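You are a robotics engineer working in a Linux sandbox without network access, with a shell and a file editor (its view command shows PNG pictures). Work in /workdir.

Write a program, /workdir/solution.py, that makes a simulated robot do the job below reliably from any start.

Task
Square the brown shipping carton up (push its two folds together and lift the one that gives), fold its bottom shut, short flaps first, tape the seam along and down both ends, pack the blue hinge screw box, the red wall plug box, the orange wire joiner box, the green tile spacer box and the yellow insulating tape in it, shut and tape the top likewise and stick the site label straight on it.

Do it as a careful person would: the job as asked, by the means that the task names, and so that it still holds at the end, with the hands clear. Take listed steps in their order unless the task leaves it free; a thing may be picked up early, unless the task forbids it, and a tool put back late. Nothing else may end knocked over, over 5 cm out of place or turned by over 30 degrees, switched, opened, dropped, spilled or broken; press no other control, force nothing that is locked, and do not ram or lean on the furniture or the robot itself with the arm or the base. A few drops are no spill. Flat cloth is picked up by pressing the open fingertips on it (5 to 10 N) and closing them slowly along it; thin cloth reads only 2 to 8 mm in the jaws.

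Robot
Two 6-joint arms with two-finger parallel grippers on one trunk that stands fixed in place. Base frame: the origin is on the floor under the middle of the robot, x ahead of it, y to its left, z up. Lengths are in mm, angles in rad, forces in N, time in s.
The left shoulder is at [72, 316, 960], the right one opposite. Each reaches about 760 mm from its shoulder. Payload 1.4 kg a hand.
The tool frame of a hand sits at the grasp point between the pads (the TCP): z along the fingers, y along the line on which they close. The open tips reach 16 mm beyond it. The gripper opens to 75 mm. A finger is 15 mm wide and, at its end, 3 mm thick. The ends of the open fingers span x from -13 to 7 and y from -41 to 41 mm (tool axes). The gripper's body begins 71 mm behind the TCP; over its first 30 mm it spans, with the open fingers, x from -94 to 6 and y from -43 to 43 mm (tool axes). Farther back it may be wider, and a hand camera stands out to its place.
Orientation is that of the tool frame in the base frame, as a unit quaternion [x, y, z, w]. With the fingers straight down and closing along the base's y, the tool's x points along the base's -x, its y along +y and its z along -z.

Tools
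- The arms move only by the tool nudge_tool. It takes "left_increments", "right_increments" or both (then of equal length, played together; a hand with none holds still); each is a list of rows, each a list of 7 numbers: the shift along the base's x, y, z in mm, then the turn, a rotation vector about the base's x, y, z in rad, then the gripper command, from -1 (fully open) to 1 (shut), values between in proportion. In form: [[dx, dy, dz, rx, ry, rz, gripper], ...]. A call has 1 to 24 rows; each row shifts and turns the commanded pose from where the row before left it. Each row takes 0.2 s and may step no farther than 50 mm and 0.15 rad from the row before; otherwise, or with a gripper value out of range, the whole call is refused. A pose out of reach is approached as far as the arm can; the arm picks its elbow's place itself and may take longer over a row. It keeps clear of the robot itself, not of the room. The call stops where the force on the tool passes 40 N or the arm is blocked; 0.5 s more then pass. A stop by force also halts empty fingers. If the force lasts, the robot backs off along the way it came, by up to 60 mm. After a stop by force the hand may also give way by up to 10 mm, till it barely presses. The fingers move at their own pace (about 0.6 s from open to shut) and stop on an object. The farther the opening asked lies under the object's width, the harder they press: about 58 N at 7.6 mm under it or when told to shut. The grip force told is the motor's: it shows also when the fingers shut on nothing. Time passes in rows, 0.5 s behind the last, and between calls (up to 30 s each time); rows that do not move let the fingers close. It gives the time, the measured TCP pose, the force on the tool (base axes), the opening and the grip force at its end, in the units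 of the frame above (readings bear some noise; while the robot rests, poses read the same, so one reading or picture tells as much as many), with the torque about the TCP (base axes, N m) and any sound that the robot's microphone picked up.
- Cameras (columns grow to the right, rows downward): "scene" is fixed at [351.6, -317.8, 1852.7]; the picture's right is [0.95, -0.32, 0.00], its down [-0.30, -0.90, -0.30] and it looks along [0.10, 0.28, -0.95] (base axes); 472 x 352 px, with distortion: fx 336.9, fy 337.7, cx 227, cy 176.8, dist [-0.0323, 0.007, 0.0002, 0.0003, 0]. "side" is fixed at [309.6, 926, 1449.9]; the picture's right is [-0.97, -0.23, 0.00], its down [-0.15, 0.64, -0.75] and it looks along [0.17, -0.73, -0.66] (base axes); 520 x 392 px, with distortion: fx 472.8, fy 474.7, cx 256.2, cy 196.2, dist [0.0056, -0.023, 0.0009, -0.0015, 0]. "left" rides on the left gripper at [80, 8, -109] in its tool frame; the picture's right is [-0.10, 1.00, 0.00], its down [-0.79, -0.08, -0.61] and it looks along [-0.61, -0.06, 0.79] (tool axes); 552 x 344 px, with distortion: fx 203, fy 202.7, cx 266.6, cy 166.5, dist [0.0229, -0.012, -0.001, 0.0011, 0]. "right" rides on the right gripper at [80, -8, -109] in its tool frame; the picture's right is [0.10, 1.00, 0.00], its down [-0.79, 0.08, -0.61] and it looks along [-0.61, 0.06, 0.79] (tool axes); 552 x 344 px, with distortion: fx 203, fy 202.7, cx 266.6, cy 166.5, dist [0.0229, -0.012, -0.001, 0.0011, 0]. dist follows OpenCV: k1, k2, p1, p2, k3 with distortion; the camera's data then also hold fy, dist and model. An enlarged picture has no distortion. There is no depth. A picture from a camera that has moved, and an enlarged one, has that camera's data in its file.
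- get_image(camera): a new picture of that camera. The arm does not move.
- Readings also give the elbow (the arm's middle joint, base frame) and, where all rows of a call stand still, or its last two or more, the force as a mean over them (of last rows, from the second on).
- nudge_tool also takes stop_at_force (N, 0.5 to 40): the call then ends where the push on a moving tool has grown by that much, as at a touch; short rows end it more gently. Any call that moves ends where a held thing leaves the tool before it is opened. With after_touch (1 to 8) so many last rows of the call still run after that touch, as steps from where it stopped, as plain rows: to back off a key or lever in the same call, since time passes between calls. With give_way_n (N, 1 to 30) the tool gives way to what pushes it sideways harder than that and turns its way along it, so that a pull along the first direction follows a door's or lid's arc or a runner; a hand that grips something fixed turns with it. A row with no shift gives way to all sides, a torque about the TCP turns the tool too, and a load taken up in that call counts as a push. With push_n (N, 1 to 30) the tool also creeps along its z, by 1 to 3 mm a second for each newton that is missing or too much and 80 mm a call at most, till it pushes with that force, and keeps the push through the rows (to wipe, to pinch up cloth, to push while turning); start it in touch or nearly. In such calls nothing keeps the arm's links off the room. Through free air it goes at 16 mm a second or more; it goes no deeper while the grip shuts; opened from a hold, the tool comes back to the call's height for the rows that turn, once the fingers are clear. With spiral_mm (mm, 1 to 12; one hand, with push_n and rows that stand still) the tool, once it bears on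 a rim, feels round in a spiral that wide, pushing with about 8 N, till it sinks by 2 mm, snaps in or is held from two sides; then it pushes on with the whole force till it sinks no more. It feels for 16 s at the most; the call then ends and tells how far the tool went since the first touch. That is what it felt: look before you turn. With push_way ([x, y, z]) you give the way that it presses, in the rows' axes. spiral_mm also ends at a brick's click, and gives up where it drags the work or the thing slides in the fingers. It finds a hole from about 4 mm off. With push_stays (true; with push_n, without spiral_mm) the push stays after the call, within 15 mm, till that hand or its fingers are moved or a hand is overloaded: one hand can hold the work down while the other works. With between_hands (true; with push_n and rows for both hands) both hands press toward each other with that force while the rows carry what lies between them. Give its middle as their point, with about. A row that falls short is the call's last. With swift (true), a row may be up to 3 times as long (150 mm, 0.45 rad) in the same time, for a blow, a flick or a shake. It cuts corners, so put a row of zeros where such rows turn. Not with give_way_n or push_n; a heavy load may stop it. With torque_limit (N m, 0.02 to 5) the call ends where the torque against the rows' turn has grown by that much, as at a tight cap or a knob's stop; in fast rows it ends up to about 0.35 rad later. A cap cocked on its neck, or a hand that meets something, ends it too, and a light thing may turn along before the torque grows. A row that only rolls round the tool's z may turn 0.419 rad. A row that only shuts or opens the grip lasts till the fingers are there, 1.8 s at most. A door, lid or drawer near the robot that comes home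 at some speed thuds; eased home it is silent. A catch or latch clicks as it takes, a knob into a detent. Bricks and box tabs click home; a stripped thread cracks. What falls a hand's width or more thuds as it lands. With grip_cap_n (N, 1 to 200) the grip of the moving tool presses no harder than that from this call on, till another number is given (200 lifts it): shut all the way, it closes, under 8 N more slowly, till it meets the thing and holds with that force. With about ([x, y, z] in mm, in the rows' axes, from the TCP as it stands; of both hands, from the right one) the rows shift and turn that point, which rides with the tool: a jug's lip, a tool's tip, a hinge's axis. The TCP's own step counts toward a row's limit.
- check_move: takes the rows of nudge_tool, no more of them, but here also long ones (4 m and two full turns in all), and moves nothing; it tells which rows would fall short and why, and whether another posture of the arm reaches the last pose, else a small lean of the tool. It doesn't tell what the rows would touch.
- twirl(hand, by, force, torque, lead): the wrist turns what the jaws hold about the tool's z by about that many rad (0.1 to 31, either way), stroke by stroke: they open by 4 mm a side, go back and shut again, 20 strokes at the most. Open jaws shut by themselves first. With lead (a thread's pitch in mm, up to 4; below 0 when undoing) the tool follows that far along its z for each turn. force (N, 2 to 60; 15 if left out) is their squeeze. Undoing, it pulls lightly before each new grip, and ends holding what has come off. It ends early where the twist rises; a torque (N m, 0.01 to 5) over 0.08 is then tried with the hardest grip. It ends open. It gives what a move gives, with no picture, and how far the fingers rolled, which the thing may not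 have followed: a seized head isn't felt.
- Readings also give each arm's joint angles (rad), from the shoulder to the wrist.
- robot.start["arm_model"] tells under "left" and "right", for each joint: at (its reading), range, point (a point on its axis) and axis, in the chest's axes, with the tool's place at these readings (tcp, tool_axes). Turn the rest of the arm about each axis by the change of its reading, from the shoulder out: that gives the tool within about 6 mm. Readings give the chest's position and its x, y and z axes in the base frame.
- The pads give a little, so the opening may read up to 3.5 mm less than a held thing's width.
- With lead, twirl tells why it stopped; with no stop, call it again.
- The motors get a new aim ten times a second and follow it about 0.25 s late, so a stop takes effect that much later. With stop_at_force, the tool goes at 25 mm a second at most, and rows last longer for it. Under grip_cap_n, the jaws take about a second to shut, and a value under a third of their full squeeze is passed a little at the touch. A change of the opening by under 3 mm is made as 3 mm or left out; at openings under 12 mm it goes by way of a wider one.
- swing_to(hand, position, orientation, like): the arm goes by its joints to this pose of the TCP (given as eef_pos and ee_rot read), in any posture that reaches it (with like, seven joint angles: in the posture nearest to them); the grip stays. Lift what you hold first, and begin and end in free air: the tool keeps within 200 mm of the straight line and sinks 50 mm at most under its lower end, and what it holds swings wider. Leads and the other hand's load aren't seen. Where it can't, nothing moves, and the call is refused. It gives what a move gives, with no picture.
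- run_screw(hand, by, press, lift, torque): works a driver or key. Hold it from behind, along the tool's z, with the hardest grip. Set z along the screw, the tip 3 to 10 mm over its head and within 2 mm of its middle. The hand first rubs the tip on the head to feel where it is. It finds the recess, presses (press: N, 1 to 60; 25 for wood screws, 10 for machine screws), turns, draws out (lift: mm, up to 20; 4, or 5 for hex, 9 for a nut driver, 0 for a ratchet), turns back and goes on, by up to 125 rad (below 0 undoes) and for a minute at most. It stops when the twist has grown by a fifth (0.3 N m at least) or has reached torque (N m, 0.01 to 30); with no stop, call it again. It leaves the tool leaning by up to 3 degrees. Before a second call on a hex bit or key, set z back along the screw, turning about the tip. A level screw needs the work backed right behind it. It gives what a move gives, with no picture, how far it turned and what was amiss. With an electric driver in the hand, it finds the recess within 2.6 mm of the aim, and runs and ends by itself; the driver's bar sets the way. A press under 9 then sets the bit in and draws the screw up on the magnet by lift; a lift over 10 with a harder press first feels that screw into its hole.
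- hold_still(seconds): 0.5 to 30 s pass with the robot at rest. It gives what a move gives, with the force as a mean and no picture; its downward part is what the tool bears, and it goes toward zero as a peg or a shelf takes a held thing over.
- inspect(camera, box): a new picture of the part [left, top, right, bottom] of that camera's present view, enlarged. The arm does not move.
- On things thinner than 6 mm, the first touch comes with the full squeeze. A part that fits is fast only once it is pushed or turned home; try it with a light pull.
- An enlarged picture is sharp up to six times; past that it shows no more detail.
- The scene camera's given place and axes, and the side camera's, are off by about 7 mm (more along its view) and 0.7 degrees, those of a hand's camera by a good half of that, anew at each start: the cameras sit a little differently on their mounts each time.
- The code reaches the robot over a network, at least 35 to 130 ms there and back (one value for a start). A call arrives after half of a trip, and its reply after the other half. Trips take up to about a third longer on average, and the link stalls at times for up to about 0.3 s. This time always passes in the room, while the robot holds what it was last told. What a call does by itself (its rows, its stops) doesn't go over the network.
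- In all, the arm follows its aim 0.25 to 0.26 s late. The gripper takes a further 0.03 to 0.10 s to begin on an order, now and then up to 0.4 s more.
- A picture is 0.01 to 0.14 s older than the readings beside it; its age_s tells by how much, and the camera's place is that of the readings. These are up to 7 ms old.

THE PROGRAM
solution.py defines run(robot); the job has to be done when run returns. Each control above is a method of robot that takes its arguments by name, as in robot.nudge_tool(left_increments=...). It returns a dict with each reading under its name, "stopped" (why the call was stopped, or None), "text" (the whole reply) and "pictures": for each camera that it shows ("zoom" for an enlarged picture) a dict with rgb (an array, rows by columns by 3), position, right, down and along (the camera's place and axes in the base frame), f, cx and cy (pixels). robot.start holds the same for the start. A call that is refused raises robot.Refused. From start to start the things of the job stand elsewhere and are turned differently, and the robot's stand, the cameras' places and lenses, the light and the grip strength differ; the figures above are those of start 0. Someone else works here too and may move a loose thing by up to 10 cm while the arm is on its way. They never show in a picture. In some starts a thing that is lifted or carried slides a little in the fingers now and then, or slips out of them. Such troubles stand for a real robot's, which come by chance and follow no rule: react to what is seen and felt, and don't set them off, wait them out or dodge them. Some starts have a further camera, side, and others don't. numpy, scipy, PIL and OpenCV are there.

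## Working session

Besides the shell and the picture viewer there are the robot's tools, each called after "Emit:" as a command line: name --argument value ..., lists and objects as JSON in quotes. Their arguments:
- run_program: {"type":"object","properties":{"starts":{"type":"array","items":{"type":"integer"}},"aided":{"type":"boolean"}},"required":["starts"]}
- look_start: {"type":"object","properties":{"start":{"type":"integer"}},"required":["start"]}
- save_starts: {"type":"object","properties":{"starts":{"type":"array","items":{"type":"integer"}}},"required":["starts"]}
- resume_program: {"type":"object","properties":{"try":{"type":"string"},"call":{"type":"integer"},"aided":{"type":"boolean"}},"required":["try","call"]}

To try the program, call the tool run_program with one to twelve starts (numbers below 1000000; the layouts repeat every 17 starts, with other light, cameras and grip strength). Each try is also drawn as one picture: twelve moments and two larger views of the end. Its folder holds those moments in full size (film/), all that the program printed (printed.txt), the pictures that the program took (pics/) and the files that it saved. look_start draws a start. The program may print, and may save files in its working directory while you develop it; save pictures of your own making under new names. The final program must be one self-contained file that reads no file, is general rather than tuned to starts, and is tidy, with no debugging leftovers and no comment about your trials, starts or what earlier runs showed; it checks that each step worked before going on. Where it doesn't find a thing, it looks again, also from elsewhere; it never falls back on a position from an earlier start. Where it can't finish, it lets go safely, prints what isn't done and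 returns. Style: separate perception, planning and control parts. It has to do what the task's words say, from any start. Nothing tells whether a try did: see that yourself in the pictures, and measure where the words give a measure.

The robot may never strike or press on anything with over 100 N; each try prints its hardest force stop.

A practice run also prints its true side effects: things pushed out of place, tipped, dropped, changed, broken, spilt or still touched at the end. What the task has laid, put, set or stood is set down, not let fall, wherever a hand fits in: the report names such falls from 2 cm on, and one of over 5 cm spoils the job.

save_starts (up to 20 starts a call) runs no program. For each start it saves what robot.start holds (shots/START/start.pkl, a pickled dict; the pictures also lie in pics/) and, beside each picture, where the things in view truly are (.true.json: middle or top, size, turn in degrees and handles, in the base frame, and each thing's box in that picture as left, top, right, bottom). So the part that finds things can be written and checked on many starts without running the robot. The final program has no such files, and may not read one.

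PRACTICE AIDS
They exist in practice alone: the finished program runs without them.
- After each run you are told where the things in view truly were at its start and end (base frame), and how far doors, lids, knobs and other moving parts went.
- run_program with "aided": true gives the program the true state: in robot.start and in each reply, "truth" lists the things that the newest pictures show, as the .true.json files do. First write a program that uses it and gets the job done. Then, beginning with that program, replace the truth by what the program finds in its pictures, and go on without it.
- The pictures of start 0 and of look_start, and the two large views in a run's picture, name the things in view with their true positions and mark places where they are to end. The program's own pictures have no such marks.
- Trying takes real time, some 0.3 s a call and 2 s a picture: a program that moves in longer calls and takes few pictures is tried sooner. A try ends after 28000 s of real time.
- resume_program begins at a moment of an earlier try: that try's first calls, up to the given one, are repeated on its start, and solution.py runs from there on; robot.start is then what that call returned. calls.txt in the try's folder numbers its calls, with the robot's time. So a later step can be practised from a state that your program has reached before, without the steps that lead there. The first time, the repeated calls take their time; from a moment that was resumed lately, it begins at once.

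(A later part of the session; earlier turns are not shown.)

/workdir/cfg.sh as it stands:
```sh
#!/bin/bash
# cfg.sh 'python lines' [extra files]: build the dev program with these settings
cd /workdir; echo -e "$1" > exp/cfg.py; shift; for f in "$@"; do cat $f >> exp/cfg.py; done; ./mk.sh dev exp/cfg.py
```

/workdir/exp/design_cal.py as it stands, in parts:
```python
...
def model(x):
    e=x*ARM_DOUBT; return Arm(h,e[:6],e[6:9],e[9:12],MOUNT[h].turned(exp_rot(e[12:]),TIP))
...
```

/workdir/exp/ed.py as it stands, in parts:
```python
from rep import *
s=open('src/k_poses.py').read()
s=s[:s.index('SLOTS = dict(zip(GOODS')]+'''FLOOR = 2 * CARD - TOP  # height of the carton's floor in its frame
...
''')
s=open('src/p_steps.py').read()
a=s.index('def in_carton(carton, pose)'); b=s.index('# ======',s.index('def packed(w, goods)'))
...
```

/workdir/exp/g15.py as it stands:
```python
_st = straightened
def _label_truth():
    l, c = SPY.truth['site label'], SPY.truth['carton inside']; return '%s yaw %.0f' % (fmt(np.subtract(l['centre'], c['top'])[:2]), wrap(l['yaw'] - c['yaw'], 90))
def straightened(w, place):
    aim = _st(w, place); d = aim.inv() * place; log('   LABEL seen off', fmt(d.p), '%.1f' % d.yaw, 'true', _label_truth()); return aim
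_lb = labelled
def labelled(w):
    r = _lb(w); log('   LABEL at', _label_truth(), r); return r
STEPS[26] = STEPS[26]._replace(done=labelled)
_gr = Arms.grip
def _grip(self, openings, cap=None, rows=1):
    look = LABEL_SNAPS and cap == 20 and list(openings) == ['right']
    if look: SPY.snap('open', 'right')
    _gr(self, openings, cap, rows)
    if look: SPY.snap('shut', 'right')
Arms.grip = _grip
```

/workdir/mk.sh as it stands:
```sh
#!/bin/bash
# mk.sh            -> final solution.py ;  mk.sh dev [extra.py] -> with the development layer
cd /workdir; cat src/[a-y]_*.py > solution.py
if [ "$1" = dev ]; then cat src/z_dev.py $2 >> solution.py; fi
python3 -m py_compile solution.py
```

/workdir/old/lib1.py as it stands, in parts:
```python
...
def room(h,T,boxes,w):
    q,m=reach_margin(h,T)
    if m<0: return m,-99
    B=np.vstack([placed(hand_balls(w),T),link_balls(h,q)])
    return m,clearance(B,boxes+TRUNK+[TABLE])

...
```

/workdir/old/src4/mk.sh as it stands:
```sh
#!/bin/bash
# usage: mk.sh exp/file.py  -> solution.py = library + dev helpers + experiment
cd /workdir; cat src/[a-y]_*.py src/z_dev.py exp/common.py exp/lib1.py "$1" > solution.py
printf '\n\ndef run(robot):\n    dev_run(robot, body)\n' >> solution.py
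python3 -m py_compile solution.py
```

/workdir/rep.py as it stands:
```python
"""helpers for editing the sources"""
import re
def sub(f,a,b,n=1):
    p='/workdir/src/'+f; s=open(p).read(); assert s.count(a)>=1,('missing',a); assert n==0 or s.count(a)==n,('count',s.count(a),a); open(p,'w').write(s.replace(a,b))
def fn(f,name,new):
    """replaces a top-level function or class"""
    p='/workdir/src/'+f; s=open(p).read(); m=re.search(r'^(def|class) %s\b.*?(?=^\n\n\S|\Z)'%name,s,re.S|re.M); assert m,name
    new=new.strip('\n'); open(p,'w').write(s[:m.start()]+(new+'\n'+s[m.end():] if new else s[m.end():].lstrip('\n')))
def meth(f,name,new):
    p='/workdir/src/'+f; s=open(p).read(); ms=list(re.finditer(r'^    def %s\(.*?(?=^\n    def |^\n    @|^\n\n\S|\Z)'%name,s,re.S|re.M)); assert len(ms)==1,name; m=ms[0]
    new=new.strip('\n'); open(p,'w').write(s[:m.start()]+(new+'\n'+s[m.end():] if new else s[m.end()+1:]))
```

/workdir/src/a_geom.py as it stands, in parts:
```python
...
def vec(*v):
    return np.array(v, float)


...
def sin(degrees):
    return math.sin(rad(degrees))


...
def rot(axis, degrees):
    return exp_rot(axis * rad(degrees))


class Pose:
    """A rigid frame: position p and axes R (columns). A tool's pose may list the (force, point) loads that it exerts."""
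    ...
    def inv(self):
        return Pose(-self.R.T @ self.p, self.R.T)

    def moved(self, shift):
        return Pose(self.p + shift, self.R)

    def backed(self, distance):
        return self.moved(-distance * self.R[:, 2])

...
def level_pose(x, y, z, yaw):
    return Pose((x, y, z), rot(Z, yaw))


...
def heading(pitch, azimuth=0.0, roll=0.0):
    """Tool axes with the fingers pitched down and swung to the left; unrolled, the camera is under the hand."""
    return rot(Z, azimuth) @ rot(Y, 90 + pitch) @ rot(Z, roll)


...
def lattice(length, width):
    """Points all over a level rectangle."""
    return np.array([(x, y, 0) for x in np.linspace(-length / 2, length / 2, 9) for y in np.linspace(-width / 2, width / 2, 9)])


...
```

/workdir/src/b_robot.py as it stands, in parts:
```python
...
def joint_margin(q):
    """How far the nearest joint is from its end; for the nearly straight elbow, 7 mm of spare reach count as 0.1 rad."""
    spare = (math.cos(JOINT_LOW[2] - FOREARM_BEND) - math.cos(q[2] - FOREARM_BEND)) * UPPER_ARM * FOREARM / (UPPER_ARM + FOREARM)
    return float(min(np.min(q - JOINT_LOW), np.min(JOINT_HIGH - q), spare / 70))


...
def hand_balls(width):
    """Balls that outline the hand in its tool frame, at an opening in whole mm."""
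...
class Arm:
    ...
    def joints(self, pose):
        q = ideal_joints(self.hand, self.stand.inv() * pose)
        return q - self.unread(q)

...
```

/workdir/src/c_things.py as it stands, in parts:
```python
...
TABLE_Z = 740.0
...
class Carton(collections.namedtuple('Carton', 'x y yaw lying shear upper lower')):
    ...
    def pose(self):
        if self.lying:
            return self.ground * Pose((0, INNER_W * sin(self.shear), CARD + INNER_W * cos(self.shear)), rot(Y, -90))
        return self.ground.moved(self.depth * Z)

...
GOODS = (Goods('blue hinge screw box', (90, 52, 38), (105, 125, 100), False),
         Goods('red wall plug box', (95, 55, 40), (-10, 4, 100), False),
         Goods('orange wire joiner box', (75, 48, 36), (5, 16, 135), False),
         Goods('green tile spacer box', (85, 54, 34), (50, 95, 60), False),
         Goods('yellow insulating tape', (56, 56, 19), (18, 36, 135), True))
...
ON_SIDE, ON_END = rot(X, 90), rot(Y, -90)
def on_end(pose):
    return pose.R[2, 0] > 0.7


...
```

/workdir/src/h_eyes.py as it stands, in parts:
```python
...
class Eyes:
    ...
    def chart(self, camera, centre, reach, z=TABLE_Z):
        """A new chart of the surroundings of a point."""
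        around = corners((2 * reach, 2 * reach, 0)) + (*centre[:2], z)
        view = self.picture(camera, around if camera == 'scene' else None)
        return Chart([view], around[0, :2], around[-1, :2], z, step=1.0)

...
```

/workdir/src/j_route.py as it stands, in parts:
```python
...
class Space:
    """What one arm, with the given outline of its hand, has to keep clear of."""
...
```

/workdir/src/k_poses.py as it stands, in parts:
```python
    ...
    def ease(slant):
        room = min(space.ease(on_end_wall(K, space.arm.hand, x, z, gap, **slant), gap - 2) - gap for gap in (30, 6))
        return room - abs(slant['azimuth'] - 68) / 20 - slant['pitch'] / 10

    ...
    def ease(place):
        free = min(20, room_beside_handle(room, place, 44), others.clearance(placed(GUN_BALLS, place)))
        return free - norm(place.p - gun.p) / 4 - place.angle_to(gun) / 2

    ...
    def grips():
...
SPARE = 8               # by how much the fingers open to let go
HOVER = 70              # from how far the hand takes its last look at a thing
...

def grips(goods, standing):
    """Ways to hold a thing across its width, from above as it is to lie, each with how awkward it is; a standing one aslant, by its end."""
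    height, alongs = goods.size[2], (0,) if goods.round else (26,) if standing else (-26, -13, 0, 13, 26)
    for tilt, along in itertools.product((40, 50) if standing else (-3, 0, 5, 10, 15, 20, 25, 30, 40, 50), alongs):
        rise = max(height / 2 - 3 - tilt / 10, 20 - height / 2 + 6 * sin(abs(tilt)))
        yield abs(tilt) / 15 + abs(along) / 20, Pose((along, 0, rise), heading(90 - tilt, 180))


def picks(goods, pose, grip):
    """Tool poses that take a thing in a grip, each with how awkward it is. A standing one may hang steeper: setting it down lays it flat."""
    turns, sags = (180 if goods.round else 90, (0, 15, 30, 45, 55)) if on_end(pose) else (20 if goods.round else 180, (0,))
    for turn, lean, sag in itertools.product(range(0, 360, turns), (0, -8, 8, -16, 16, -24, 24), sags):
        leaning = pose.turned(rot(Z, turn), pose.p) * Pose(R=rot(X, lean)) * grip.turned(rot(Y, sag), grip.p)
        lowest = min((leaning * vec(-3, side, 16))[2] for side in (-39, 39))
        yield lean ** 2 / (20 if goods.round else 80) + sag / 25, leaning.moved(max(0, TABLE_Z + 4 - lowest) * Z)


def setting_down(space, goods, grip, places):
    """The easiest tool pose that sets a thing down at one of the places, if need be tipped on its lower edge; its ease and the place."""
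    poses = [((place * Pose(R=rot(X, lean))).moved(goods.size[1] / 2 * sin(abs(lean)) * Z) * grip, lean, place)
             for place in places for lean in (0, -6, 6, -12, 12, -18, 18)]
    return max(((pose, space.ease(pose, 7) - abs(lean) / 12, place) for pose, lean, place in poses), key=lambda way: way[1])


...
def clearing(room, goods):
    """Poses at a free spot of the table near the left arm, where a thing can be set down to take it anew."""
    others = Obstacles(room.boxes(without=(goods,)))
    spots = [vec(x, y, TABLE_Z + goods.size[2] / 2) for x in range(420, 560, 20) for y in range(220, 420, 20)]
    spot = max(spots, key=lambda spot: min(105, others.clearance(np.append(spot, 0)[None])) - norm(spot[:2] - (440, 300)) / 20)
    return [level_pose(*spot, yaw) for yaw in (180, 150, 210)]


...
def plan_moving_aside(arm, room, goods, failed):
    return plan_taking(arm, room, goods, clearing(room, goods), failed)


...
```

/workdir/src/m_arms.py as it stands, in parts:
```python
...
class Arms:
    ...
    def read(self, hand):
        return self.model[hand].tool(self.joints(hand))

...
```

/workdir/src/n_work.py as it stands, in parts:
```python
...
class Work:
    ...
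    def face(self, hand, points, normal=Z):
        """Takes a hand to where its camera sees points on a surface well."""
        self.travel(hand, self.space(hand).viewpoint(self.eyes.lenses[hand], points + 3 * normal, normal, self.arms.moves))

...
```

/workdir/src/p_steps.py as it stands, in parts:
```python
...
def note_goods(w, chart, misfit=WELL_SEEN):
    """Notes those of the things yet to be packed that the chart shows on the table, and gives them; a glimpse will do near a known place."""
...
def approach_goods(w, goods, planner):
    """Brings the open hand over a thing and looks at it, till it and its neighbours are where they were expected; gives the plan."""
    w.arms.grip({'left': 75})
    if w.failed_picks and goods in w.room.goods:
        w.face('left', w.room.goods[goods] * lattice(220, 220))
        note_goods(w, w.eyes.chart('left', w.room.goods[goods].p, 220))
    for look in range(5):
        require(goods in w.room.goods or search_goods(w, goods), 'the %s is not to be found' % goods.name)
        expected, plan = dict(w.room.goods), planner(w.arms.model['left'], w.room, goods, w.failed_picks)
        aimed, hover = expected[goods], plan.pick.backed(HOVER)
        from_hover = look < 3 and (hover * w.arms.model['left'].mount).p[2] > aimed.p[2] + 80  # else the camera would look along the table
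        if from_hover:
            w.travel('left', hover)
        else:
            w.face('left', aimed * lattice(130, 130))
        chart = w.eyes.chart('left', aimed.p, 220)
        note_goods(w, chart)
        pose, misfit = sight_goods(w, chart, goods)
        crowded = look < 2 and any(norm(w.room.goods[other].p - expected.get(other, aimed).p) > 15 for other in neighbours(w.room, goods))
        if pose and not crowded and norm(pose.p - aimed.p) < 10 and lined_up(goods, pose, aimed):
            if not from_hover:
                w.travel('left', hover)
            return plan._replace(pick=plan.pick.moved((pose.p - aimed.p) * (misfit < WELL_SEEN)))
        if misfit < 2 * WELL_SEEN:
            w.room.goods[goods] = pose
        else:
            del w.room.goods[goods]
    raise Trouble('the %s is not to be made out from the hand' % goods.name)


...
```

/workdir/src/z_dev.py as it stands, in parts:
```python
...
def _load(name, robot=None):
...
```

```bash
cd /workdir && cat > /tmp/e2.py <<'E'
from rep import *
sub('p_steps.py','''    if w.failed_picks and goods in w.room.goods:
        w.face('left', w.room.goods[goods] * lattice(220, 220))
        note_goods(w, w.eyes.chart('left', w.room.goods[goods].p, 220))
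''','''    if w.attempt and goods in w.room.goods:
        with contextlib.suppress(Trouble):
            w.face('left', lattice(220, 220) + w.room.goods[goods].p)
        note_goods(w, w.eyes.chart('left', w.room.goods[goods].p, 220))
''')
sub('p_steps.py',"w.face('left', aimed * lattice(130, 130))","w.face('left', lattice(130, 130) + aimed.p)")
E
python3 /tmp/e2.py && grep -n "def lattice" -A4 src/a_geom.py && grep -n "def viewpoint" -A22 src/j_route.py; grep "^== 18" runs/108_start139/log.txt | head -3; cat exp/g13.py | head -30; ./cfg.sh "INJECT=lambda w: False\nLABEL_SNAPS=False\nDROP=False\nLAST_STEP=18" exp/g13.py exp/g15.py exp/s2.py
```

```text
138:def lattice(length, width):
139-    """Points all over a level rectangle."""
140-    return np.array([(x, y, 0) for x in np.linspace(-length / 2, length / 2, 9) for y in np.linspace(-width / 2, width / 2, 9)])
141-
142-
125:    def viewpoint(self, lens, points, normal, seed):
126-        """A tool pose from which the hand's camera has the most of the points on a face in plain sight, squarely and near."""
127-        rng, centre, found = np.random.default_rng(seed), points.mean(0), []
128-        for _ in range(4000):
129-            axes, way = heading(rng.uniform(15, 110), rng.uniform(-90, 90)), unit(normal + 0.5 * Z + 0.5 * rng.normal(size=3))
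130-            distance = rng.uniform(220, 480)
131-            pose = Pose(centre + distance * way - axes @ self.arm.mount.p, axes)
132-            view = lens.seen_from(pose * self.arm.mount)
133-            if view.inside(view.project(points), 15).all() and self.arm.margin([pose]) > 0.15:
134-                found.append((np.dot(way, normal) / math.sqrt(distance), len(found), pose))
135-        best, most, screens = None, 0.4, [box for box in self.boxes if not box.holds(centre)]
136-        for _, _, pose in sorted(found, reverse=True):
137-            if most < 1 and self.clearance(self.arm.joints(pose)) > 30:
138-                hidden = np.vstack([placed(self.outline[self.outline[:, 2] > -100], pose), self.other_arm])
139-                share = in_sight(pose * self.arm.mount.p, points, screens, hidden).mean()
140-                best, most = (pose, share) if share > most else (best, most)
141-        require(best, 'the %s hand has no place to look from' % self.arm.hand)
142-        return best
== 18 packing the yellow insulating tape (resume at 934, t=1128)
== 18 packing the yellow insulating tape (resume at 987, t=1180)
== 18 packing the yellow insulating tape (resume at 1056, t=1241)
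def _gun_truth(tag):
    t = SPY.truth['red tape gun']; log('   GUN', tag, fmt(t['handles'][0]), 'yaw', t['yaw'], 'tilt', t['tilt'], 'fresh' if t['n'] >= SPY.n - 1 else 'old')
_cg, _pg, _sg = carry_gun, push_gun, sight_gun
def carry_gun(w, grip, opening, held, release, lying):
    log('   CARRY', fmt(w.room.gun.inv() * grip.p), opening, 'roll', roll_of(w.room.gun), '->', fmt(lying.p), round(lying.yaw), roll_of(lying)); _cg(w, grip, opening, held, release, lying)
def push_gun(w, a, b, lying):
    log('   PUSH ->', fmt(lying.p)); _pg(w, a, b, lying)
def sight_gun(w):
    g = _sg(w); _gun_truth('seen %s %d r%d true' % (fmt(g.p), g.yaw, roll_of(g)) if g else 'NOT SEEN, true'); return g

_play = Arms.play; _INJ = {}
def _inject(self, aims, loose=False, **k):
    w = SPY.w
    if 'right' in aims and self.load['right'] and self.load['right'].weight > 3 and self.width('right') < 27 and INJECT(w) and not _INJ.get('done'):
        rng = np.random.default_rng(int(abs(w.room.feeder.p[0]) * 1000))
        _INJ['rows'] = _INJ.get('rows', 0) + len(aims['right'][:24]); over = _INJ['rows'] - rng.integers(10, 260)
        if over > 0:
            _INJ['done'] = True; n = max(1, len(aims['right'][:24]) - over)
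            _play(self, {h: p[:n] for h, p in aims.items()}, loose, **k); self.opening['right'] = 27
            try: _play(self, {h: (p[n:n + 2] or p[-1:]) for h, p in aims.items()}, True)
            finally: log('   INJECTED SLIP'); self.grip({'right': 0}, rows=3); SPY.snap('dropped', 'scene', at=vec(500, -200, 780), size=900); _gun_truth('dropped'); self.goal.update({h: self.read(h) for h in HANDS})
            raise Trouble('injected slip')
    return _play(self, aims, loose, **k)
Arms.play = _inject
```

Emit:
resume_program --try "108_start139" --call 987 --aided true

```text
start 139: the program ran to its end; ended at 1294 s after 140 calls; force stops 0; side effects: px screws was dropped, not set down; px tape was dropped, not set down; blue hinge screw box was let fall 21 cm into its place; orange wire joiner box was let fall 3 cm into its place; green tile spacer box was let fall 2 cm into its place; yellow insulating tape was let fall 8 cm into its place; picture: runs/109_start139/film.png
truly, at the start (base frame, mm): brown shipping carton middle [405.0, -25.0, 742.0], turned -73.0 degrees; blue hinge screw box middle [632.0, 261.0, 759.0], turned 175.0 degrees; brown shipping carton inside top [362.0, -38.0, 828.0], turned -73.0 degrees; red wall plug box middle [317.0, 290.0, 760.0], turned 79.0 degrees; orange wire joiner box middle [415.0, 285.0, 758.0], turned -32.0 degrees; green tile spacer box middle [428.0, 180.0, 757.0], turned 72.0 degrees; yellow insulating tape middle [676.0, 352.0, 749.0], turned 29.0 degrees; site label middle [512.0, -556.0, 815.0], turned -129.0 degrees; brown shipping carton left wall middle [395.0, 9.0, 749.0], turned to 2.0 degrees (shut 90.0, open 0.0); brown shipping carton left top flap middle [481.0,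 35.0, 749.0], turned to 0.0 degrees (shut 90.0, open 0.0); brown shipping carton left bottom flap middle [309.0, -18.0, 749.0], turned to 0.0 degrees (shut 90.0, open 0.0); brown shipping carton right bottom flap middle [380.0, -247.0, 745.0], turned to -0.0 degrees (shut 90.0, open 0.0); brown shipping carton front top flap middle [495.0, 3.0, 742.0], turned to 0.0 degrees (shut 90.0, open 0.0); brown shipping carton front bottom flap middle [315.0, -53.0, 742.0], turned to 0.0 degrees (shut 90.0, open 0.0); brown shipping carton back bottom flap middle [366.0, -215.0, 752.0], turned to 0.0 degrees (shut 90.0, open 0.0); label feeder middle [532.0, -572.0, 777.0], turned -129.0 degrees
truly, at the end (base frame, mm): brown shipping carton middle [549.0, 26.0, 792.0], turned -79.0 degrees; blue hinge screw box middle [529.0, -12.0, 773.0], turned 108.0 degrees; brown shipping carton inside top [463.0, 10.0, 748.0], turned -79.0 degrees; red wall plug box middle [445.0, -54.0, 775.0], turned -66.0 degrees; orange wire joiner box middle [495.0, 84.0, 785.0], turned -65.0 degrees; green tile spacer box middle [430.0, 42.0, 764.0], turned -79.0 degrees; yellow insulating tape middle [633.0, 282.0, 768.0], turned 90.0 degrees; site label middle [512.0, -556.0, 815.0], turned -129.0 degrees; label feeder middle [532.0, -572.0, 777.0], turned -129.0 degrees; red tape gun middle [537.0, -392.0, 769.0], turned 11.0 degrees
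truly, parts that move: brown shipping carton left wall turns from 90 (shut) to 0 (open) degrees: 2 at the start, 2 to 89.9 on the way, 88.8 at the end; brown shipping carton left top flap turns from 90 (shut) to 0 (open) degrees: 0 at the start, 0 to 1.8 on the way, 1.5 at the end; brown shipping carton left bottom flap turns from 90 (shut) to 0 (open) degrees: 0 at the start, 0 to 119.1 on the way, 89.7 at the end; brown shipping carton right bottom flap turns from 90 (shut) to 0 (open) degrees: -0 at the start, -0 to 113.3 on the way, 89.7 at the end; brown shipping carton front top flap turns from 90 (shut) to 0 (open) degrees: 0 at the start, -10.5 to 2.2 on the way, 1.1 at the end; brown shipping carton front bottom flap turns from 90 (shut) to 0 (open) degrees: 0 at the start, -0.2 to 90.3 on the way, 89.9 at the end; brown shipping carton back bottom flap turns from 90 (shut) to 0 (open) degrees: 0 at the start, -15.6 to 90.3 on the way, 89.9 at the end; brown shipping carton right wall turns from 90 (shut) to 0 (open) degrees: 2 at the start, 2 to 135 on the way, 88.8 at the end
gave up packing the yellow insulating tape the yellow insulating tape is out of reach
reached the end, cpu 10
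```

```bash
cd /workdir && export OMP_NUM_THREADS=1 && ls runs/109_start139/ | grep ck_ | head -3; grep -v "^#.*\(recover\|wait\|sweep\)" runs/109_start139/log.txt | grep -v "SEEN" | cut -c1-150 | head -20; grep -n "def heading" -A6 src/a_geom.py; grep -n "def ease" -A12 src/j_route.py; grep -n "def _save\|def _load" -A10 src/z_dev.py | head -40
```

```text
ck_1180.4_11555.pkl
ck_1200.6_10411.pkl
ck_1212.1_10347.pkl
resumed from /workdir/runs/108_start139/ck_1180.4_11555.pkl
== 18 packing the yellow insulating tape (resume at 987, t=1180)
#989 carton:4 L(294 514 1065) e(3 -3 -2) F(1 -1 1) w0.0 | S(464 8) y11.0 s1 (1 1 2 0)
#992 approach_goods:2 L(293 514 1065) e(2 -3 -2) F(0 -0 0) w74.9
   !! TROUBLE at plan_packing:8 the yellow insulating tape is out of reach
   !! step failed: the yellow insulating tape is out of reach
== 18 packing the yellow insulating tape (resume at 1013, t=1201)
#1015 carton:4 L(289 513 1062) e(-2 -4 -5) F(-0 -1 -1) w74.9
#1018 approach_goods:5 L(490 440 957) e(-4 -1 -3) F(-3 0 -1) w74.9
   !! TROUBLE at plan_packing:8 the yellow insulating tape is out of reach
   !! step failed: the yellow insulating tape is out of reach
== 18 packing the yellow insulating tape (resume at 1027, t=1212)
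#1030 approach_goods:5 L(423 352 881) e(-2 -1 -0) F(-0 -0 0) w74.9
   !! TROUBLE at plan_packing:8 the yellow insulating tape is out of reach
   !! step failed: the yellow insulating tape is out of reach
== 18 packing the yellow insulating tape (resume at 1039, t=1224)
#1041 carton:4 L(292 513 1062) e(1 -3 -5) F(-0 -0 -0) w74.9
#1044 approach_goods:5 L(466 320 1019) e(-2 1 -2) F(-3 0 -2) w74.9
   !! TROUBLE at plan_packing:8 the yellow insulating tape is out of reach
   !! step failed: the yellow insulating tape is out of reach
129:def heading(pitch, azimuth=0.0, roll=0.0):
130-    """Tool axes with the fingers pitched down and swung to the left; unrolled, the camera is under the hand."""
131-    return rot(Z, azimuth) @ rot(Y, 90 + pitch) @ rot(Z, roll)
132-
133-
134-def corners(size):
135-    return np.array(list(itertools.product((-0.5, 0.5), repeat=3))) * size
41:    def ease(self, pose, enough):
42-        """The clearance at a tool pose, up to `enough`, less a penalty where a joint is near its end."""
43-        q = self.arm.joints(pose)
44-        strain = max(0.0, 0.1 - joint_margin(q))
45-        return -100 * strain - 50 if strain > 0.1 else min(self.clearance(q), enough) - 100 * strain
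46-
47-    def route(self, start, goal, wanted=25.0):
48-        """Joint waypoints from start to goal; near a tight end the route only has to gain room."""
49-        ends = [(q, self.clearance(q)) for q in (start, goal)]
50-        rng = np.random.default_rng(1)
51-
52-        def length(a, b):
53-            return norm((a - b) * LEVER)
91:def _load(name, robot=None):
92-    memo = {}
93-    def dec(o):
94-        if isinstance(o, list): return [dec(x) for x in o]
95-        if not isinstance(o, tuple): return o
96-        if o[0] == '@robot': return robot
97-        if o[0] == '@nt': return globals()[o[1]](*dec(o[2]))
98-        if o[0] == '@t': return tuple(dec(o[1]))
99-        if o[0] == '@d': return {dec(k): dec(v) for k, v in o[1]}
100-        if o[0] == '@ref': return memo[o[1]]
101-        x = memo[o[2]] = object.__new__(globals()[o[1]]); x.__dict__.update({k: dec(v) for k, v in o[3].items()}); return x
```

```bash
cd /workdir && export OMP_NUM_THREADS=1 && cat > /tmp/t7.py <<'E'
exec(open('exp/offline.py').read())
w=_load('runs/109_start139/ck_1212.1_10347.pkl')
w=w if isinstance(w,Work) else [x for x in (w.values() if isinstance(w,dict) else w) if isinstance(x,Work)][0]
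room,arm=w.room,w.arms.model['left']; g=GOODS[4]; pose=room.goods[g]; print(pose.p,pose.R)
boxes=room.boxes(without=(g,))
picking, placing = Space(arm, hand_balls(75), boxes), Space(arm, hand_balls(g.size[1] + SPARE), boxes)
for strain,grip in grips(g,True):
    print('place',setting_down(placing,g,grip,clearing(room,g))[1])
    for a,p in picks(g,pose,grip):
        if a<2.3 and abs((pose.inv()*p).R[2,1])<0.01: print('  ',round(a,1),p.p,'z',p.R[:,2],'x',p.R[:,0],'margin %.2f %.2f'%(joint_margin(arm.joints(p)),joint_margin(arm.joints(p.backed(HOVER)))),'%.0f %.0f'%(picking.ease(p,7),picking.ease(p.backed(HOVER),7)))
E
python3 /tmp/t7.py
```

```text
[645.1 266.2 768. ] [[-0. -0.  1.]
 [ 0. -1. -0.]
 [ 1.  0.  0.]]
place 7.0
   0.0 [659.4 266.  768. ] z [-0.8  0.  -0.6] x [-0.6  0.   0.8] margin -0.61 -0.67 -121 -127
   0.6 [659.4 266.  768. ] z [-0.6  0.  -0.8] x [-0.8  0.   0.6] margin -0.41 -0.49 -101 -109
   1.2 [659.4 266.  768. ] z [-0.3  0.  -0.9] x [-0.9  0.   0.3] margin -0.20 -0.29 -80 -89
   1.8 [659.4 266.  768. ] z [-0.1  0.  -1. ] x [-1.   0.   0.1] margin -0.18 -0.18 -78 -78
   2.2 [659.4 266.  768. ] z [ 0.1 -0.  -1. ] x [-1.   0.  -0.1] margin -0.18 -0.18 -78 -78
   0.0 [630.7 266.4 768. ] z [ 0.8 -0.  -0.6] x [ 0.6 -0.   0.8] margin -1.10 -1.10 -170 -170
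   0.6 [630.7 266.4 768. ] z [ 0.6 -0.  -0.8] x [ 0.8 -0.   0.6] margin -1.09 -1.09 -169 -169
   1.2 [630.7 266.4 768. ] z [ 0.3 -0.  -0.9] x [ 0.9 -0.   0.3] margin -1.09 -1.09 -169 -169
   1.8 [630.7 266.4 768. ] z [ 0.1 -0.  -1. ] x [ 1.  -0.   0.1] margin -1.09 -1.09 -169 -169
   2.2 [630.7 266.4 768. ] z [-0.1  0.  -1. ] x [ 1.  -0.  -0.1] margin -1.09 -1.09 -169 -169
place 7.0
   0.0 [660.2 266.  768. ] z [-0.6  0.  -0.8] x [-0.8  0.   0.6] margin -0.48 -0.55 -108 -115
   0.6 [660.2 266.  768. ] z [-0.4  0.  -0.9] x [-0.9  0.   0.4] margin -0.28 -0.36 -88 -96
   1.2 [660.2 266.  768. ] z [-0.2  0.  -1. ] x [-1.   0.   0.2] margin -0.18 -0.18 -78 -78
   1.8 [660.2 266.  768. ] z [ 0.1 -0.  -1. ] x [-1.   0.  -0.1] margin -0.18 -0.18 -78 -78
   2.2 [660.2 266.  768. ] z [ 0.3 -0.  -1. ] x [-1.   0.  -0.3] margin -0.18 -0.18 -78 -78
   0.0 [630.  266.4 768. ] z [ 0.6 -0.  -0.8] x [ 0.8 -0.   0.6] margin -1.10 -1.09 -170 -169
   0.6 [630.  266.4 768. ] z [ 0.4 -0.  -0.9] x [ 0.9 -0.   0.4] margin -1.09 -1.09 -169 -169
   1.2 [630.  266.4 768. ] z [ 0.2 -0.  -1. ] x [ 1.  -0.   0.2] margin -1.09 -1.09 -169 -169
   1.8 [630.  266.4 768. ] z [-0.1  0.  -1. ] x [ 1.  -0.  -0.1] margin -1.09 -1.09 -169 -169
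   2.2 [630.  266.4 768. ] z [-0.3  0.  -1. ] x [ 1.  -0.  -0.3] margin -1.10 -1.10 -170 -170
```

```bash
cd /workdir && export OMP_NUM_THREADS=1 && cat > /tmp/e3.py <<'E'
from rep import *
fn('k_poses.py','grips','''def grips(goods, standing):
    """Ways to hold a thing across its width, from above as it is to lie, each with how awkward it is; a standing one by either end."""
    height, end = goods.size[2], 2 if goods.round else 26
    lying = itertools.product((-3, 0, 5, 10, 15, 20, 25, 30, 40, 50), (0,) if goods.round else (-26, -13, 0, 13, 26))
    for tilt, along in ((40, end), (50, end), (0, -end)) if standing else lying:
        rise = max(height / 2 - 3 - tilt / 10, 20 - height / 2 + 6 * sin(abs(tilt)))
        yield 3 * (along < 0) if standing else abs(tilt) / 15 + abs(along) / 20, Pose((along, 0, rise), heading(90 - tilt, 180))
''')
sub('k_poses.py','''    turns, sags = (180 if goods.round else 90, (0, 15, 30, 45, 55)) if on_end(pose) else (20 if goods.round else 180, (0,))
''','''    turns, sags = 20 if goods.round else 180, (0,)
    if on_end(pose):
        upper_end = math.copysign(1, grip.p[0])
        pose, grip = pose * Pose(R=rot(Z, 90 - 90 * upper_end)), grip.moved(-8 * goods.round * Z)
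        turns, sags = 180 if goods.round else 90, upper_end * vec(0, 15, 30, 45, 55)
''')
sub('k_poses.py',"+ sag / 25, leaning","+ abs(sag) / 25, leaning")
E
python3 /tmp/e3.py; python3 /tmp/t7.py | awk '/place/ || $NF>-30'; cat >> /tmp/t7.py <<'E'
print('--')
for gi in (0,4):
  g=GOODS[gi]
  for x,y in ((400,250),(520,261),(615,155),(640,280),(680,350)):
    row=[]
    for yaw in range(0,180,30):
        room.goods={g:level_pose(x,y,TABLE_Z+g.size[0]/2,yaw)*Pose(R=ON_END)}
        p=plan_moving_aside(arm,room,g,[]); row.append('%4.0f%s'%(p.ease,'+-'[int(p.grip.p[0]<0)]))
    print(g.name[:3],x,y,*row)
E
python3 /tmp/t7.py | awk '/^--/{on=1} on'
```

```text
[645.1 266.2 768. ] [[-0. -0.  1.]
 [ 1.  0.  0.]]
place 7.0
place 7.0
place 4.484319791086023
   0.6 [642.6 266.2 770. ] z [ 1.  -0.  -0.3] x [-0.3  0.  -1. ] margin 0.47 0.29 -43 -25
   1.2 [642.6 266.2 770. ] z [ 0.9 -0.  -0.5] x [-0.5  0.  -0.9] margin 0.96 0.88 -4 7
   1.8 [642.6 266.2 770. ] z [ 0.7 -0.  -0.7] x [-0.7  0.  -0.7] margin 1.03 1.31 7 7
   2.2 [642.6 266.2 770. ] z [ 0.6 -0.  -0.8] x [-0.8  0.  -0.6] margin 0.69 0.99 7 7
--
blu 400 250    7+    7+    6+    7+    7+    6+
blu 520 261    6+    7+    5+    6+    7+    5+
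blu 615 155    4+    4+   -0-    4+    4+   -0-
blu 640 280    6-    7+    6-    6-    7+    6-
blu 680 350    6-    6-    6-    6-    6-    6-
yel 400 250    6+    6+    6+    7+    7+    5+
yel 520 261    5+    5+    5+    7+    7+    5+
yel 615 155  -13-  -17-  -30-   -8+   -4-   -5-
yel 640 280    5-    5-    6+  -22+    7+    5-
yel 680 350    5-    5-    0-  -78+   -7+    5-
```

```bash
cd /workdir && ./cfg.sh "INJECT=lambda w: False\nLABEL_SNAPS=False\nDROP=False\nLAST_STEP=18" exp/g13.py exp/g15.py exp/s2.py
```

```text
(no output)
```

Emit:
resume_program --try "108_start139" --call 987 --aided true

```text
start 139: the program ran to its end; ended at 1228 s after 49 calls; force stops 0; side effects: px screws was dropped, not set down; blue hinge screw box was let fall 21 cm into its place; orange wire joiner box was let fall 3 cm into its place; green tile spacer box was let fall 2 cm into its place; picture: runs/110_start139/film.png
truly, at the start (base frame, mm): brown shipping carton middle [405.0, -25.0, 742.0], turned -73.0 degrees; blue hinge screw box middle [632.0, 261.0, 759.0], turned 175.0 degrees; brown shipping carton inside top [362.0, -38.0, 828.0], turned -73.0 degrees; red wall plug box middle [317.0, 290.0, 760.0], turned 79.0 degrees; orange wire joiner box middle [415.0, 285.0, 758.0], turned -32.0 degrees; green tile spacer box middle [428.0, 180.0, 757.0], turned 72.0 degrees; yellow insulating tape middle [676.0, 352.0, 749.0], turned 29.0 degrees; site label middle [512.0, -556.0, 815.0], turned -129.0 degrees; brown shipping carton left wall middle [395.0, 9.0, 749.0], turned to 2.0 degrees (shut 90.0, open 0.0); brown shipping carton left top flap middle [481.0, 35.0, 749.0], turned to 0.0 degrees (shut 90.0, open 0.0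); brown shipping carton left bottom flap middle [309.0, -18.0, 749.0], turned to 0.0 degrees (shut 90.0, open 0.0); brown shipping carton right bottom flap middle [380.0, -247.0, 745.0], turned to -0.0 degrees (shut 90.0, open 0.0); brown shipping carton front top flap middle [495.0, 3.0, 742.0], turned to 0.0 degrees (shut 90.0, open 0.0); brown shipping carton front bottom flap middle [315.0, -53.0, 742.0], turned to 0.0 degrees (shut 90.0, open 0.0); brown shipping carton back bottom flap middle [366.0, -215.0, 752.0], turned to 0.0 degrees (shut 90.0, open 0.0); label feeder middle [532.0, -572.0, 777.0], turned -129.0 degrees
truly, at the end (base frame, mm): brown shipping carton middle [549.0, 26.0, 792.0], turned -79.0 degrees; blue hinge screw box middle [529.0, -12.0, 773.0], turned 108.0 degrees; brown shipping carton inside top [463.0, 10.0, 748.0], turned -79.0 degrees; red wall plug box middle [445.0, -54.0, 775.0], turned -66.0 degrees; orange wire joiner box middle [495.0, 84.0, 785.0], turned -65.0 degrees; green tile spacer box middle [430.0, 42.0, 764.0], turned -79.0 degrees; yellow insulating tape middle [436.0, 302.0, 749.0], turned 17.0 degrees; site label middle [512.0, -556.0, 815.0], turned -129.0 degrees; brown shipping carton left top flap middle [441.0, 126.0, 882.0], turned to 1.5 degrees (shut 90.0, open 0.0); brown shipping carton back top flap middle [380.0, -10.0, 886.0], turned to 0.8 degrees (shut 90.0, open 0.0); brown shipping carton left wall middle [440.0, 128.0, 792.0], turned to 88.8 degrees (shut 90.0, open 0.0); brown shipping carton back wall middle [379.0, -10.0, 793.0], turned to 91.2 degrees (shut 90.0, open 0.0); brown shipping carton left bottom flap middle [449.0, 85.0, 746.0], turned to 89.7 degrees (shut 90.0, open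 0.0); label feeder middle [532.0, -572.0, 777.0], turned -129.0 degrees; brown shipping carton front top flap middle [548.0, 26.0, 886.0], turned to 1.1 degrees (shut 90.0, open 0.0); red tape gun middle [537.0, -392.0, 769.0], turned 11.0 degrees
truly, parts that move: brown shipping carton left wall turns from 90 (shut) to 0 (open) degrees: 2 at the start, 2 to 88.8 on the way, 88.8 at the end; brown shipping carton left top flap turns from 90 (shut) to 0 (open) degrees: 0 at the start, 0 to 1.5 on the way, 1.5 at the end; brown shipping carton left bottom flap turns from 90 (shut) to 0 (open) degrees: 0 at the start, 0 to 89.7 on the way, 89.7 at the end; brown shipping carton right bottom flap turns from 90 (shut) to 0 (open) degrees: -0 at the start, -0 to 89.7 on the way, 89.7 at the end; brown shipping carton front top flap turns from 90 (shut) to 0 (open) degrees: 0 at the start, 0 to 1.1 on the way, 1.1 at the end; brown shipping carton front bottom flap turns from 90 (shut) to 0 (open) degrees: 0 at the start, 0 to 89.9 on the way, 89.9 at the end; brown shipping carton back bottom flap turns from 90 (shut) to 0 (open) degrees: 0 at the start, 0 to 0 on the way, 0 at the end; brown shipping carton back top flap turns from 90 (shut) to 0 (open) degrees: 0.8 at the start, 0.8 to 0.8 on the way, 0.8 at the end
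KeyError: Goods(name='yellow insulating tape', size=(56, 56, 19), colour=(18, 36, 135), round=True)
```

```bash
cd /workdir && tail -32 runs/110_start139/log.txt | cut -c1-160; tail -20 runs/110_start139/printed.txt
```

```text
Traceback (most recent call last):
  File "solution.py", line 3018, in run
    w.carry_out(_traced(i, step)._replace(tries=min(step.tries, TRIES) if TRIES < 4 else step.tries))
    ~~~~~~~~~~~^^^^^^^^^^^^^^^^^^^^^^^^^^^^^^^^^^^^^^^^^^^^^^^^^^^^^^^^^^^^^^^^^^^^^^^^^^^^^^^^^^^^^^
  File "solution.py", line 3095, in _carry_on
    try: _co(self, step)
         ~~~^^^^^^^^^^^^
  File "solution.py", line 1967, in carry_out
    step.act(self)
    ~~~~~~~~^^^^^^
  File "solution.py", line 2999, in act
    try: step.act(w)
         ~~~~~~~~^^^
  File "solution.py", line 2787, in <lambda>
    return Step(name, lambda w: act(w, which), lambda w: done(w, which), tries)
                                ~~~^^^^^^^^^^
  File "solution.py", line 2660, in pack
    move_goods(w, goods, plan_packing)
    ~~~~~~~~~~^^^^^^^^^^^^^^^^^^^^^^^^
  File "solution.py", line 2643, in move_goods
    plan = approach_goods(w, goods, planner)
  File "solution.py", line 2575, in approach_goods
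    expected, plan = dict(w.room.goods), planner(w.arms.model['left'], w.room, goods, w.failed_picks)
                                         ~~~~~~~^^^^^^^^^^^^^^^^^^^^^^^^^^^^^^^^^^^^^^^^^^^^^^^^^^^^^
  File "solution.py", line 1705, in plan_packing
    direct = plan_taking(arm, room, goods, [room.carton.pose * slot for slot in slots(room, goods)], failed)
                                                                                ~~~~~^^^^^^^^^^^^^
  File "solution.py", line 1616, in slots
    failures = room.stopped_short[goods]
               ~~~~~~~~~~~~~~~~~~^^^^^^^
KeyError: Goods(name='yellow insulating tape', size=(56, 56, 19), colour=(18, 36, 135), round=True)

KeyError: Goods(name='yellow insulating tape', size=(56, 56, 19), colour=(18, 36, 135), round=True)
```

```bash
cd /workdir && grep -n "resumed from" -B4 -A4 src/z_dev.py | cut -c1-220
```

```text
166-    global SPY
167-    SPY = Spy(robot); first = 0; t0 = time.process_time()
168-    found = sorted(glob.glob('/workdir/runs/*/ck_%s.pkl' % _key(robot.start)), key=os.path.getmtime) if robot.start['time_s'] > 0.5 else []
169-    if found:
170:        first, SPY.n, w, T, SPY.cams = _load(found[0], SPY); SPY.truth = dict(T, **SPY.truth); SPY.moved_at = SPY.n; log('resumed from', found[0])
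171-    else:
172-        w = Work(SPY); SPY.cams = {k: v for k, v in robot.start['pictures'].items() if k not in HANDS}
173-    SPY.w = w; i = first; w.room.__dict__.setdefault('gun_zone', None); w.room.__dict__.setdefault('stopped_short', collections.Counter()); w.__dict__.setdefault('failed_picks', []); w.__dict__.setdefault('attempt', 
174-    if RENUMBER and found: first = i = RENUMBER
```

```bash
cd /workdir && python3 - <<'E'
p='src/z_dev.py'; s=open(p).read()
s=s.replace("    if RENUMBER and found:","    w.room.stopped_short = collections.Counter(w.room.stopped_short); w.passes = collections.Counter(w.passes)\n    if RENUMBER and found:")
open(p,'w').write(s)
E
export OMP_NUM_THREADS=1; ./mk.sh && python3 lint.py; (timeout 500 ./dry.py 3 -m 0 | tail -3) & (timeout 500 ./dry.py 10 -m 0 | tail -3); wait; ./cfg.sh "INJECT=lambda w: False\nLABEL_SNAPS=False\nDROP=True\nLAST_STEP=18" exp/g13.py exp/g15.py exp/s2.py
```

```text
unused top: ['run']
dups []
unused attrs []
lines 2839 longest 144 over 140: 12 over 130: 73
[(517, '"""Pictures taken from one place, laid flat on a level: columns run along x and '), (1553, '"""The frame in which to tape a half of the seam that the gun has run over so ma'), (1566, '"""The skew that leaves the right arm the most reach and room, also by the robot'), (2456, '"""The left hand presses the flaps shut while the gun runs along the seam to the'), (2475, '"""The left hand anchors the carton, a full one more lightly, while the gun runs'), (2511, '"""Takes the gun, runs it over each half of the seam that lacks tape, and puts i'), (2826, "print('While letting go: %s.' % trouble)"), (2829, 'def run(robot):'), (2835, "print('Gave up at %s: %s.' % (step.name, trouble))"), (2836, "print('Not done: %s.' % '; '.join(dict.fromkeys(step.name for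 step in STEPS[inde")]
Traceback (most recent call last):
  File "/workdir/./dry.py", line 102, in <module>
    step.act(W); ACTED[0]=True
    ~~~~~~~~^^^
  File "/workdir/src/q_run.py", line 7, in <lambda>
    return Step(name, lambda w: act(w, which), lambda w: done(w, which), tries)
                                ~~~^^^^^^^^^^
  File "/workdir/src/p_steps.py", line 681, in pack
    move_goods(w, goods, plan_packing)
    ~~~~~~~~~~^^^^^^^^^^^^^^^^^^^^^^^^
  File "/workdir/src/p_steps.py", line 664, in move_goods
    plan = approach_goods(w, goods, planner)
  File "/workdir/src/p_steps.py", line 604, in approach_goods
    note_goods(w, chart)
    ~~~~~~~~~~^^^^^^^^^^
  File "/workdir/src/p_steps.py", line 573, in note_goods
    found = sight_goods(w, chart, goods)
  File "/workdir/src/p_steps.py", line 566, in sight_goods
    return find_goods(chart, goods, [pose for other, pose in w.room.goods.items() if other != goods and w.attempt])
TypeError: find_goods() takes 2 positional arguments but 3 were given

During handling of the above exception, another exception occurred:

Traceback (most recent call last):
  File "/workdir/./dry.py", line 107, in <module>
    W.arms.load['left']=None; W.room.goods.pop(CUR,None); W.room.packed[CUR]=slots(CUR)[0]
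                                                                             ~~~~~^^^^^
TypeError: slots() missing 1 required positional argument: 'goods'
Traceback (most recent call last):
  File "/workdir/./dry.py", line 102, in <module>
    step.act(W); ACTED[0]=True
    ~~~~~~~~^^^
  File "/workdir/src/q_run.py", line 7, in <lambda>
    return Step(name, lambda w: act(w, which), lambda w: done(w, which), tries)
                                ~~~^^^^^^^^^^
  File "/workdir/src/p_steps.py", line 681, in pack
    move_goods(w, goods, plan_packing)
    ~~~~~~~~~~^^^^^^^^^^^^^^^^^^^^^^^^
  File "/workdir/src/p_steps.py", line 664, in move_goods
    plan = approach_goods(w, goods, planner)
  File "/workdir/src/p_steps.py", line 604, in approach_goods
    note_goods(w, chart)
    ~~~~~~~~~~^^^^^^^^^^
  File "/workdir/src/p_steps.py", line 573, in note_goods
    found = sight_goods(w, chart, goods)
  File "/workdir/src/p_steps.py", line 566, in sight_goods
    return find_goods(chart, goods, [pose for other, pose in w.room.goods.items() if other != goods and w.attempt])
TypeError: find_goods() takes 2 positional arguments but 3 were given

During handling of the above exception, another exception occurred:

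Traceback (most recent call last):
  File "/workdir/./dry.py", line 107, in <module>
    W.arms.load['left']=None; W.room.goods.pop(CUR,None); W.room.packed[CUR]=slots(CUR)[0]
                                                                             ~~~~~^^^^^
TypeError: slots() missing 1 required positional argument: 'goods'
```

```bash
cd /workdir && grep -n "find_goods" dry.py | cut -c1-200; sed -i 's/def find_goods(chart, *goods)/def find_goods(chart,goods,others=())/; s/find_goods=lambda chart,goods:/find_goods=lambda chart,goods,others=():/; s/slots(CUR)/slots(W.room,CUR)/' dry.py; grep -n "find_goods" dry.py | cut -c1-120
```

```text
42:def find_goods(ch,goods): return Sighting(W.room.goods[goods],0) if goods in W.room.goods else NOT_SEEN
42:def find_goods(ch,goods): return Sighting(W.room.goods[goods],0) if goods in W.room.goods else NOT_SEEN
```

```bash
cd /workdir && sed -i '42s/(ch,goods)/(ch,goods,others=())/' dry.py; export OMP_NUM_THREADS=1; ./mk.sh; (timeout 500 ./dry.py 3 -m 0 2>&1| tail -3) & (timeout 500 ./dry.py 10 -m 0 2>&1| tail -3); wait; ./cfg.sh "INJECT=lambda w: False\nLABEL_SNAPS=False\nDROP=True\nLAST_STEP=18" exp/g13.py exp/g15.py exp/s2.py
```

```text
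24 fold_long_flaps:38 lc L10:-13
27 carry_gun:15 rt L10:-4
calls/robot s/cpu 10:325/800/38
24 fold_long_flaps:38 lc L3:-13
27 carry_gun:15 rt L3:-4
calls/robot s/cpu 3:322/801/39
```

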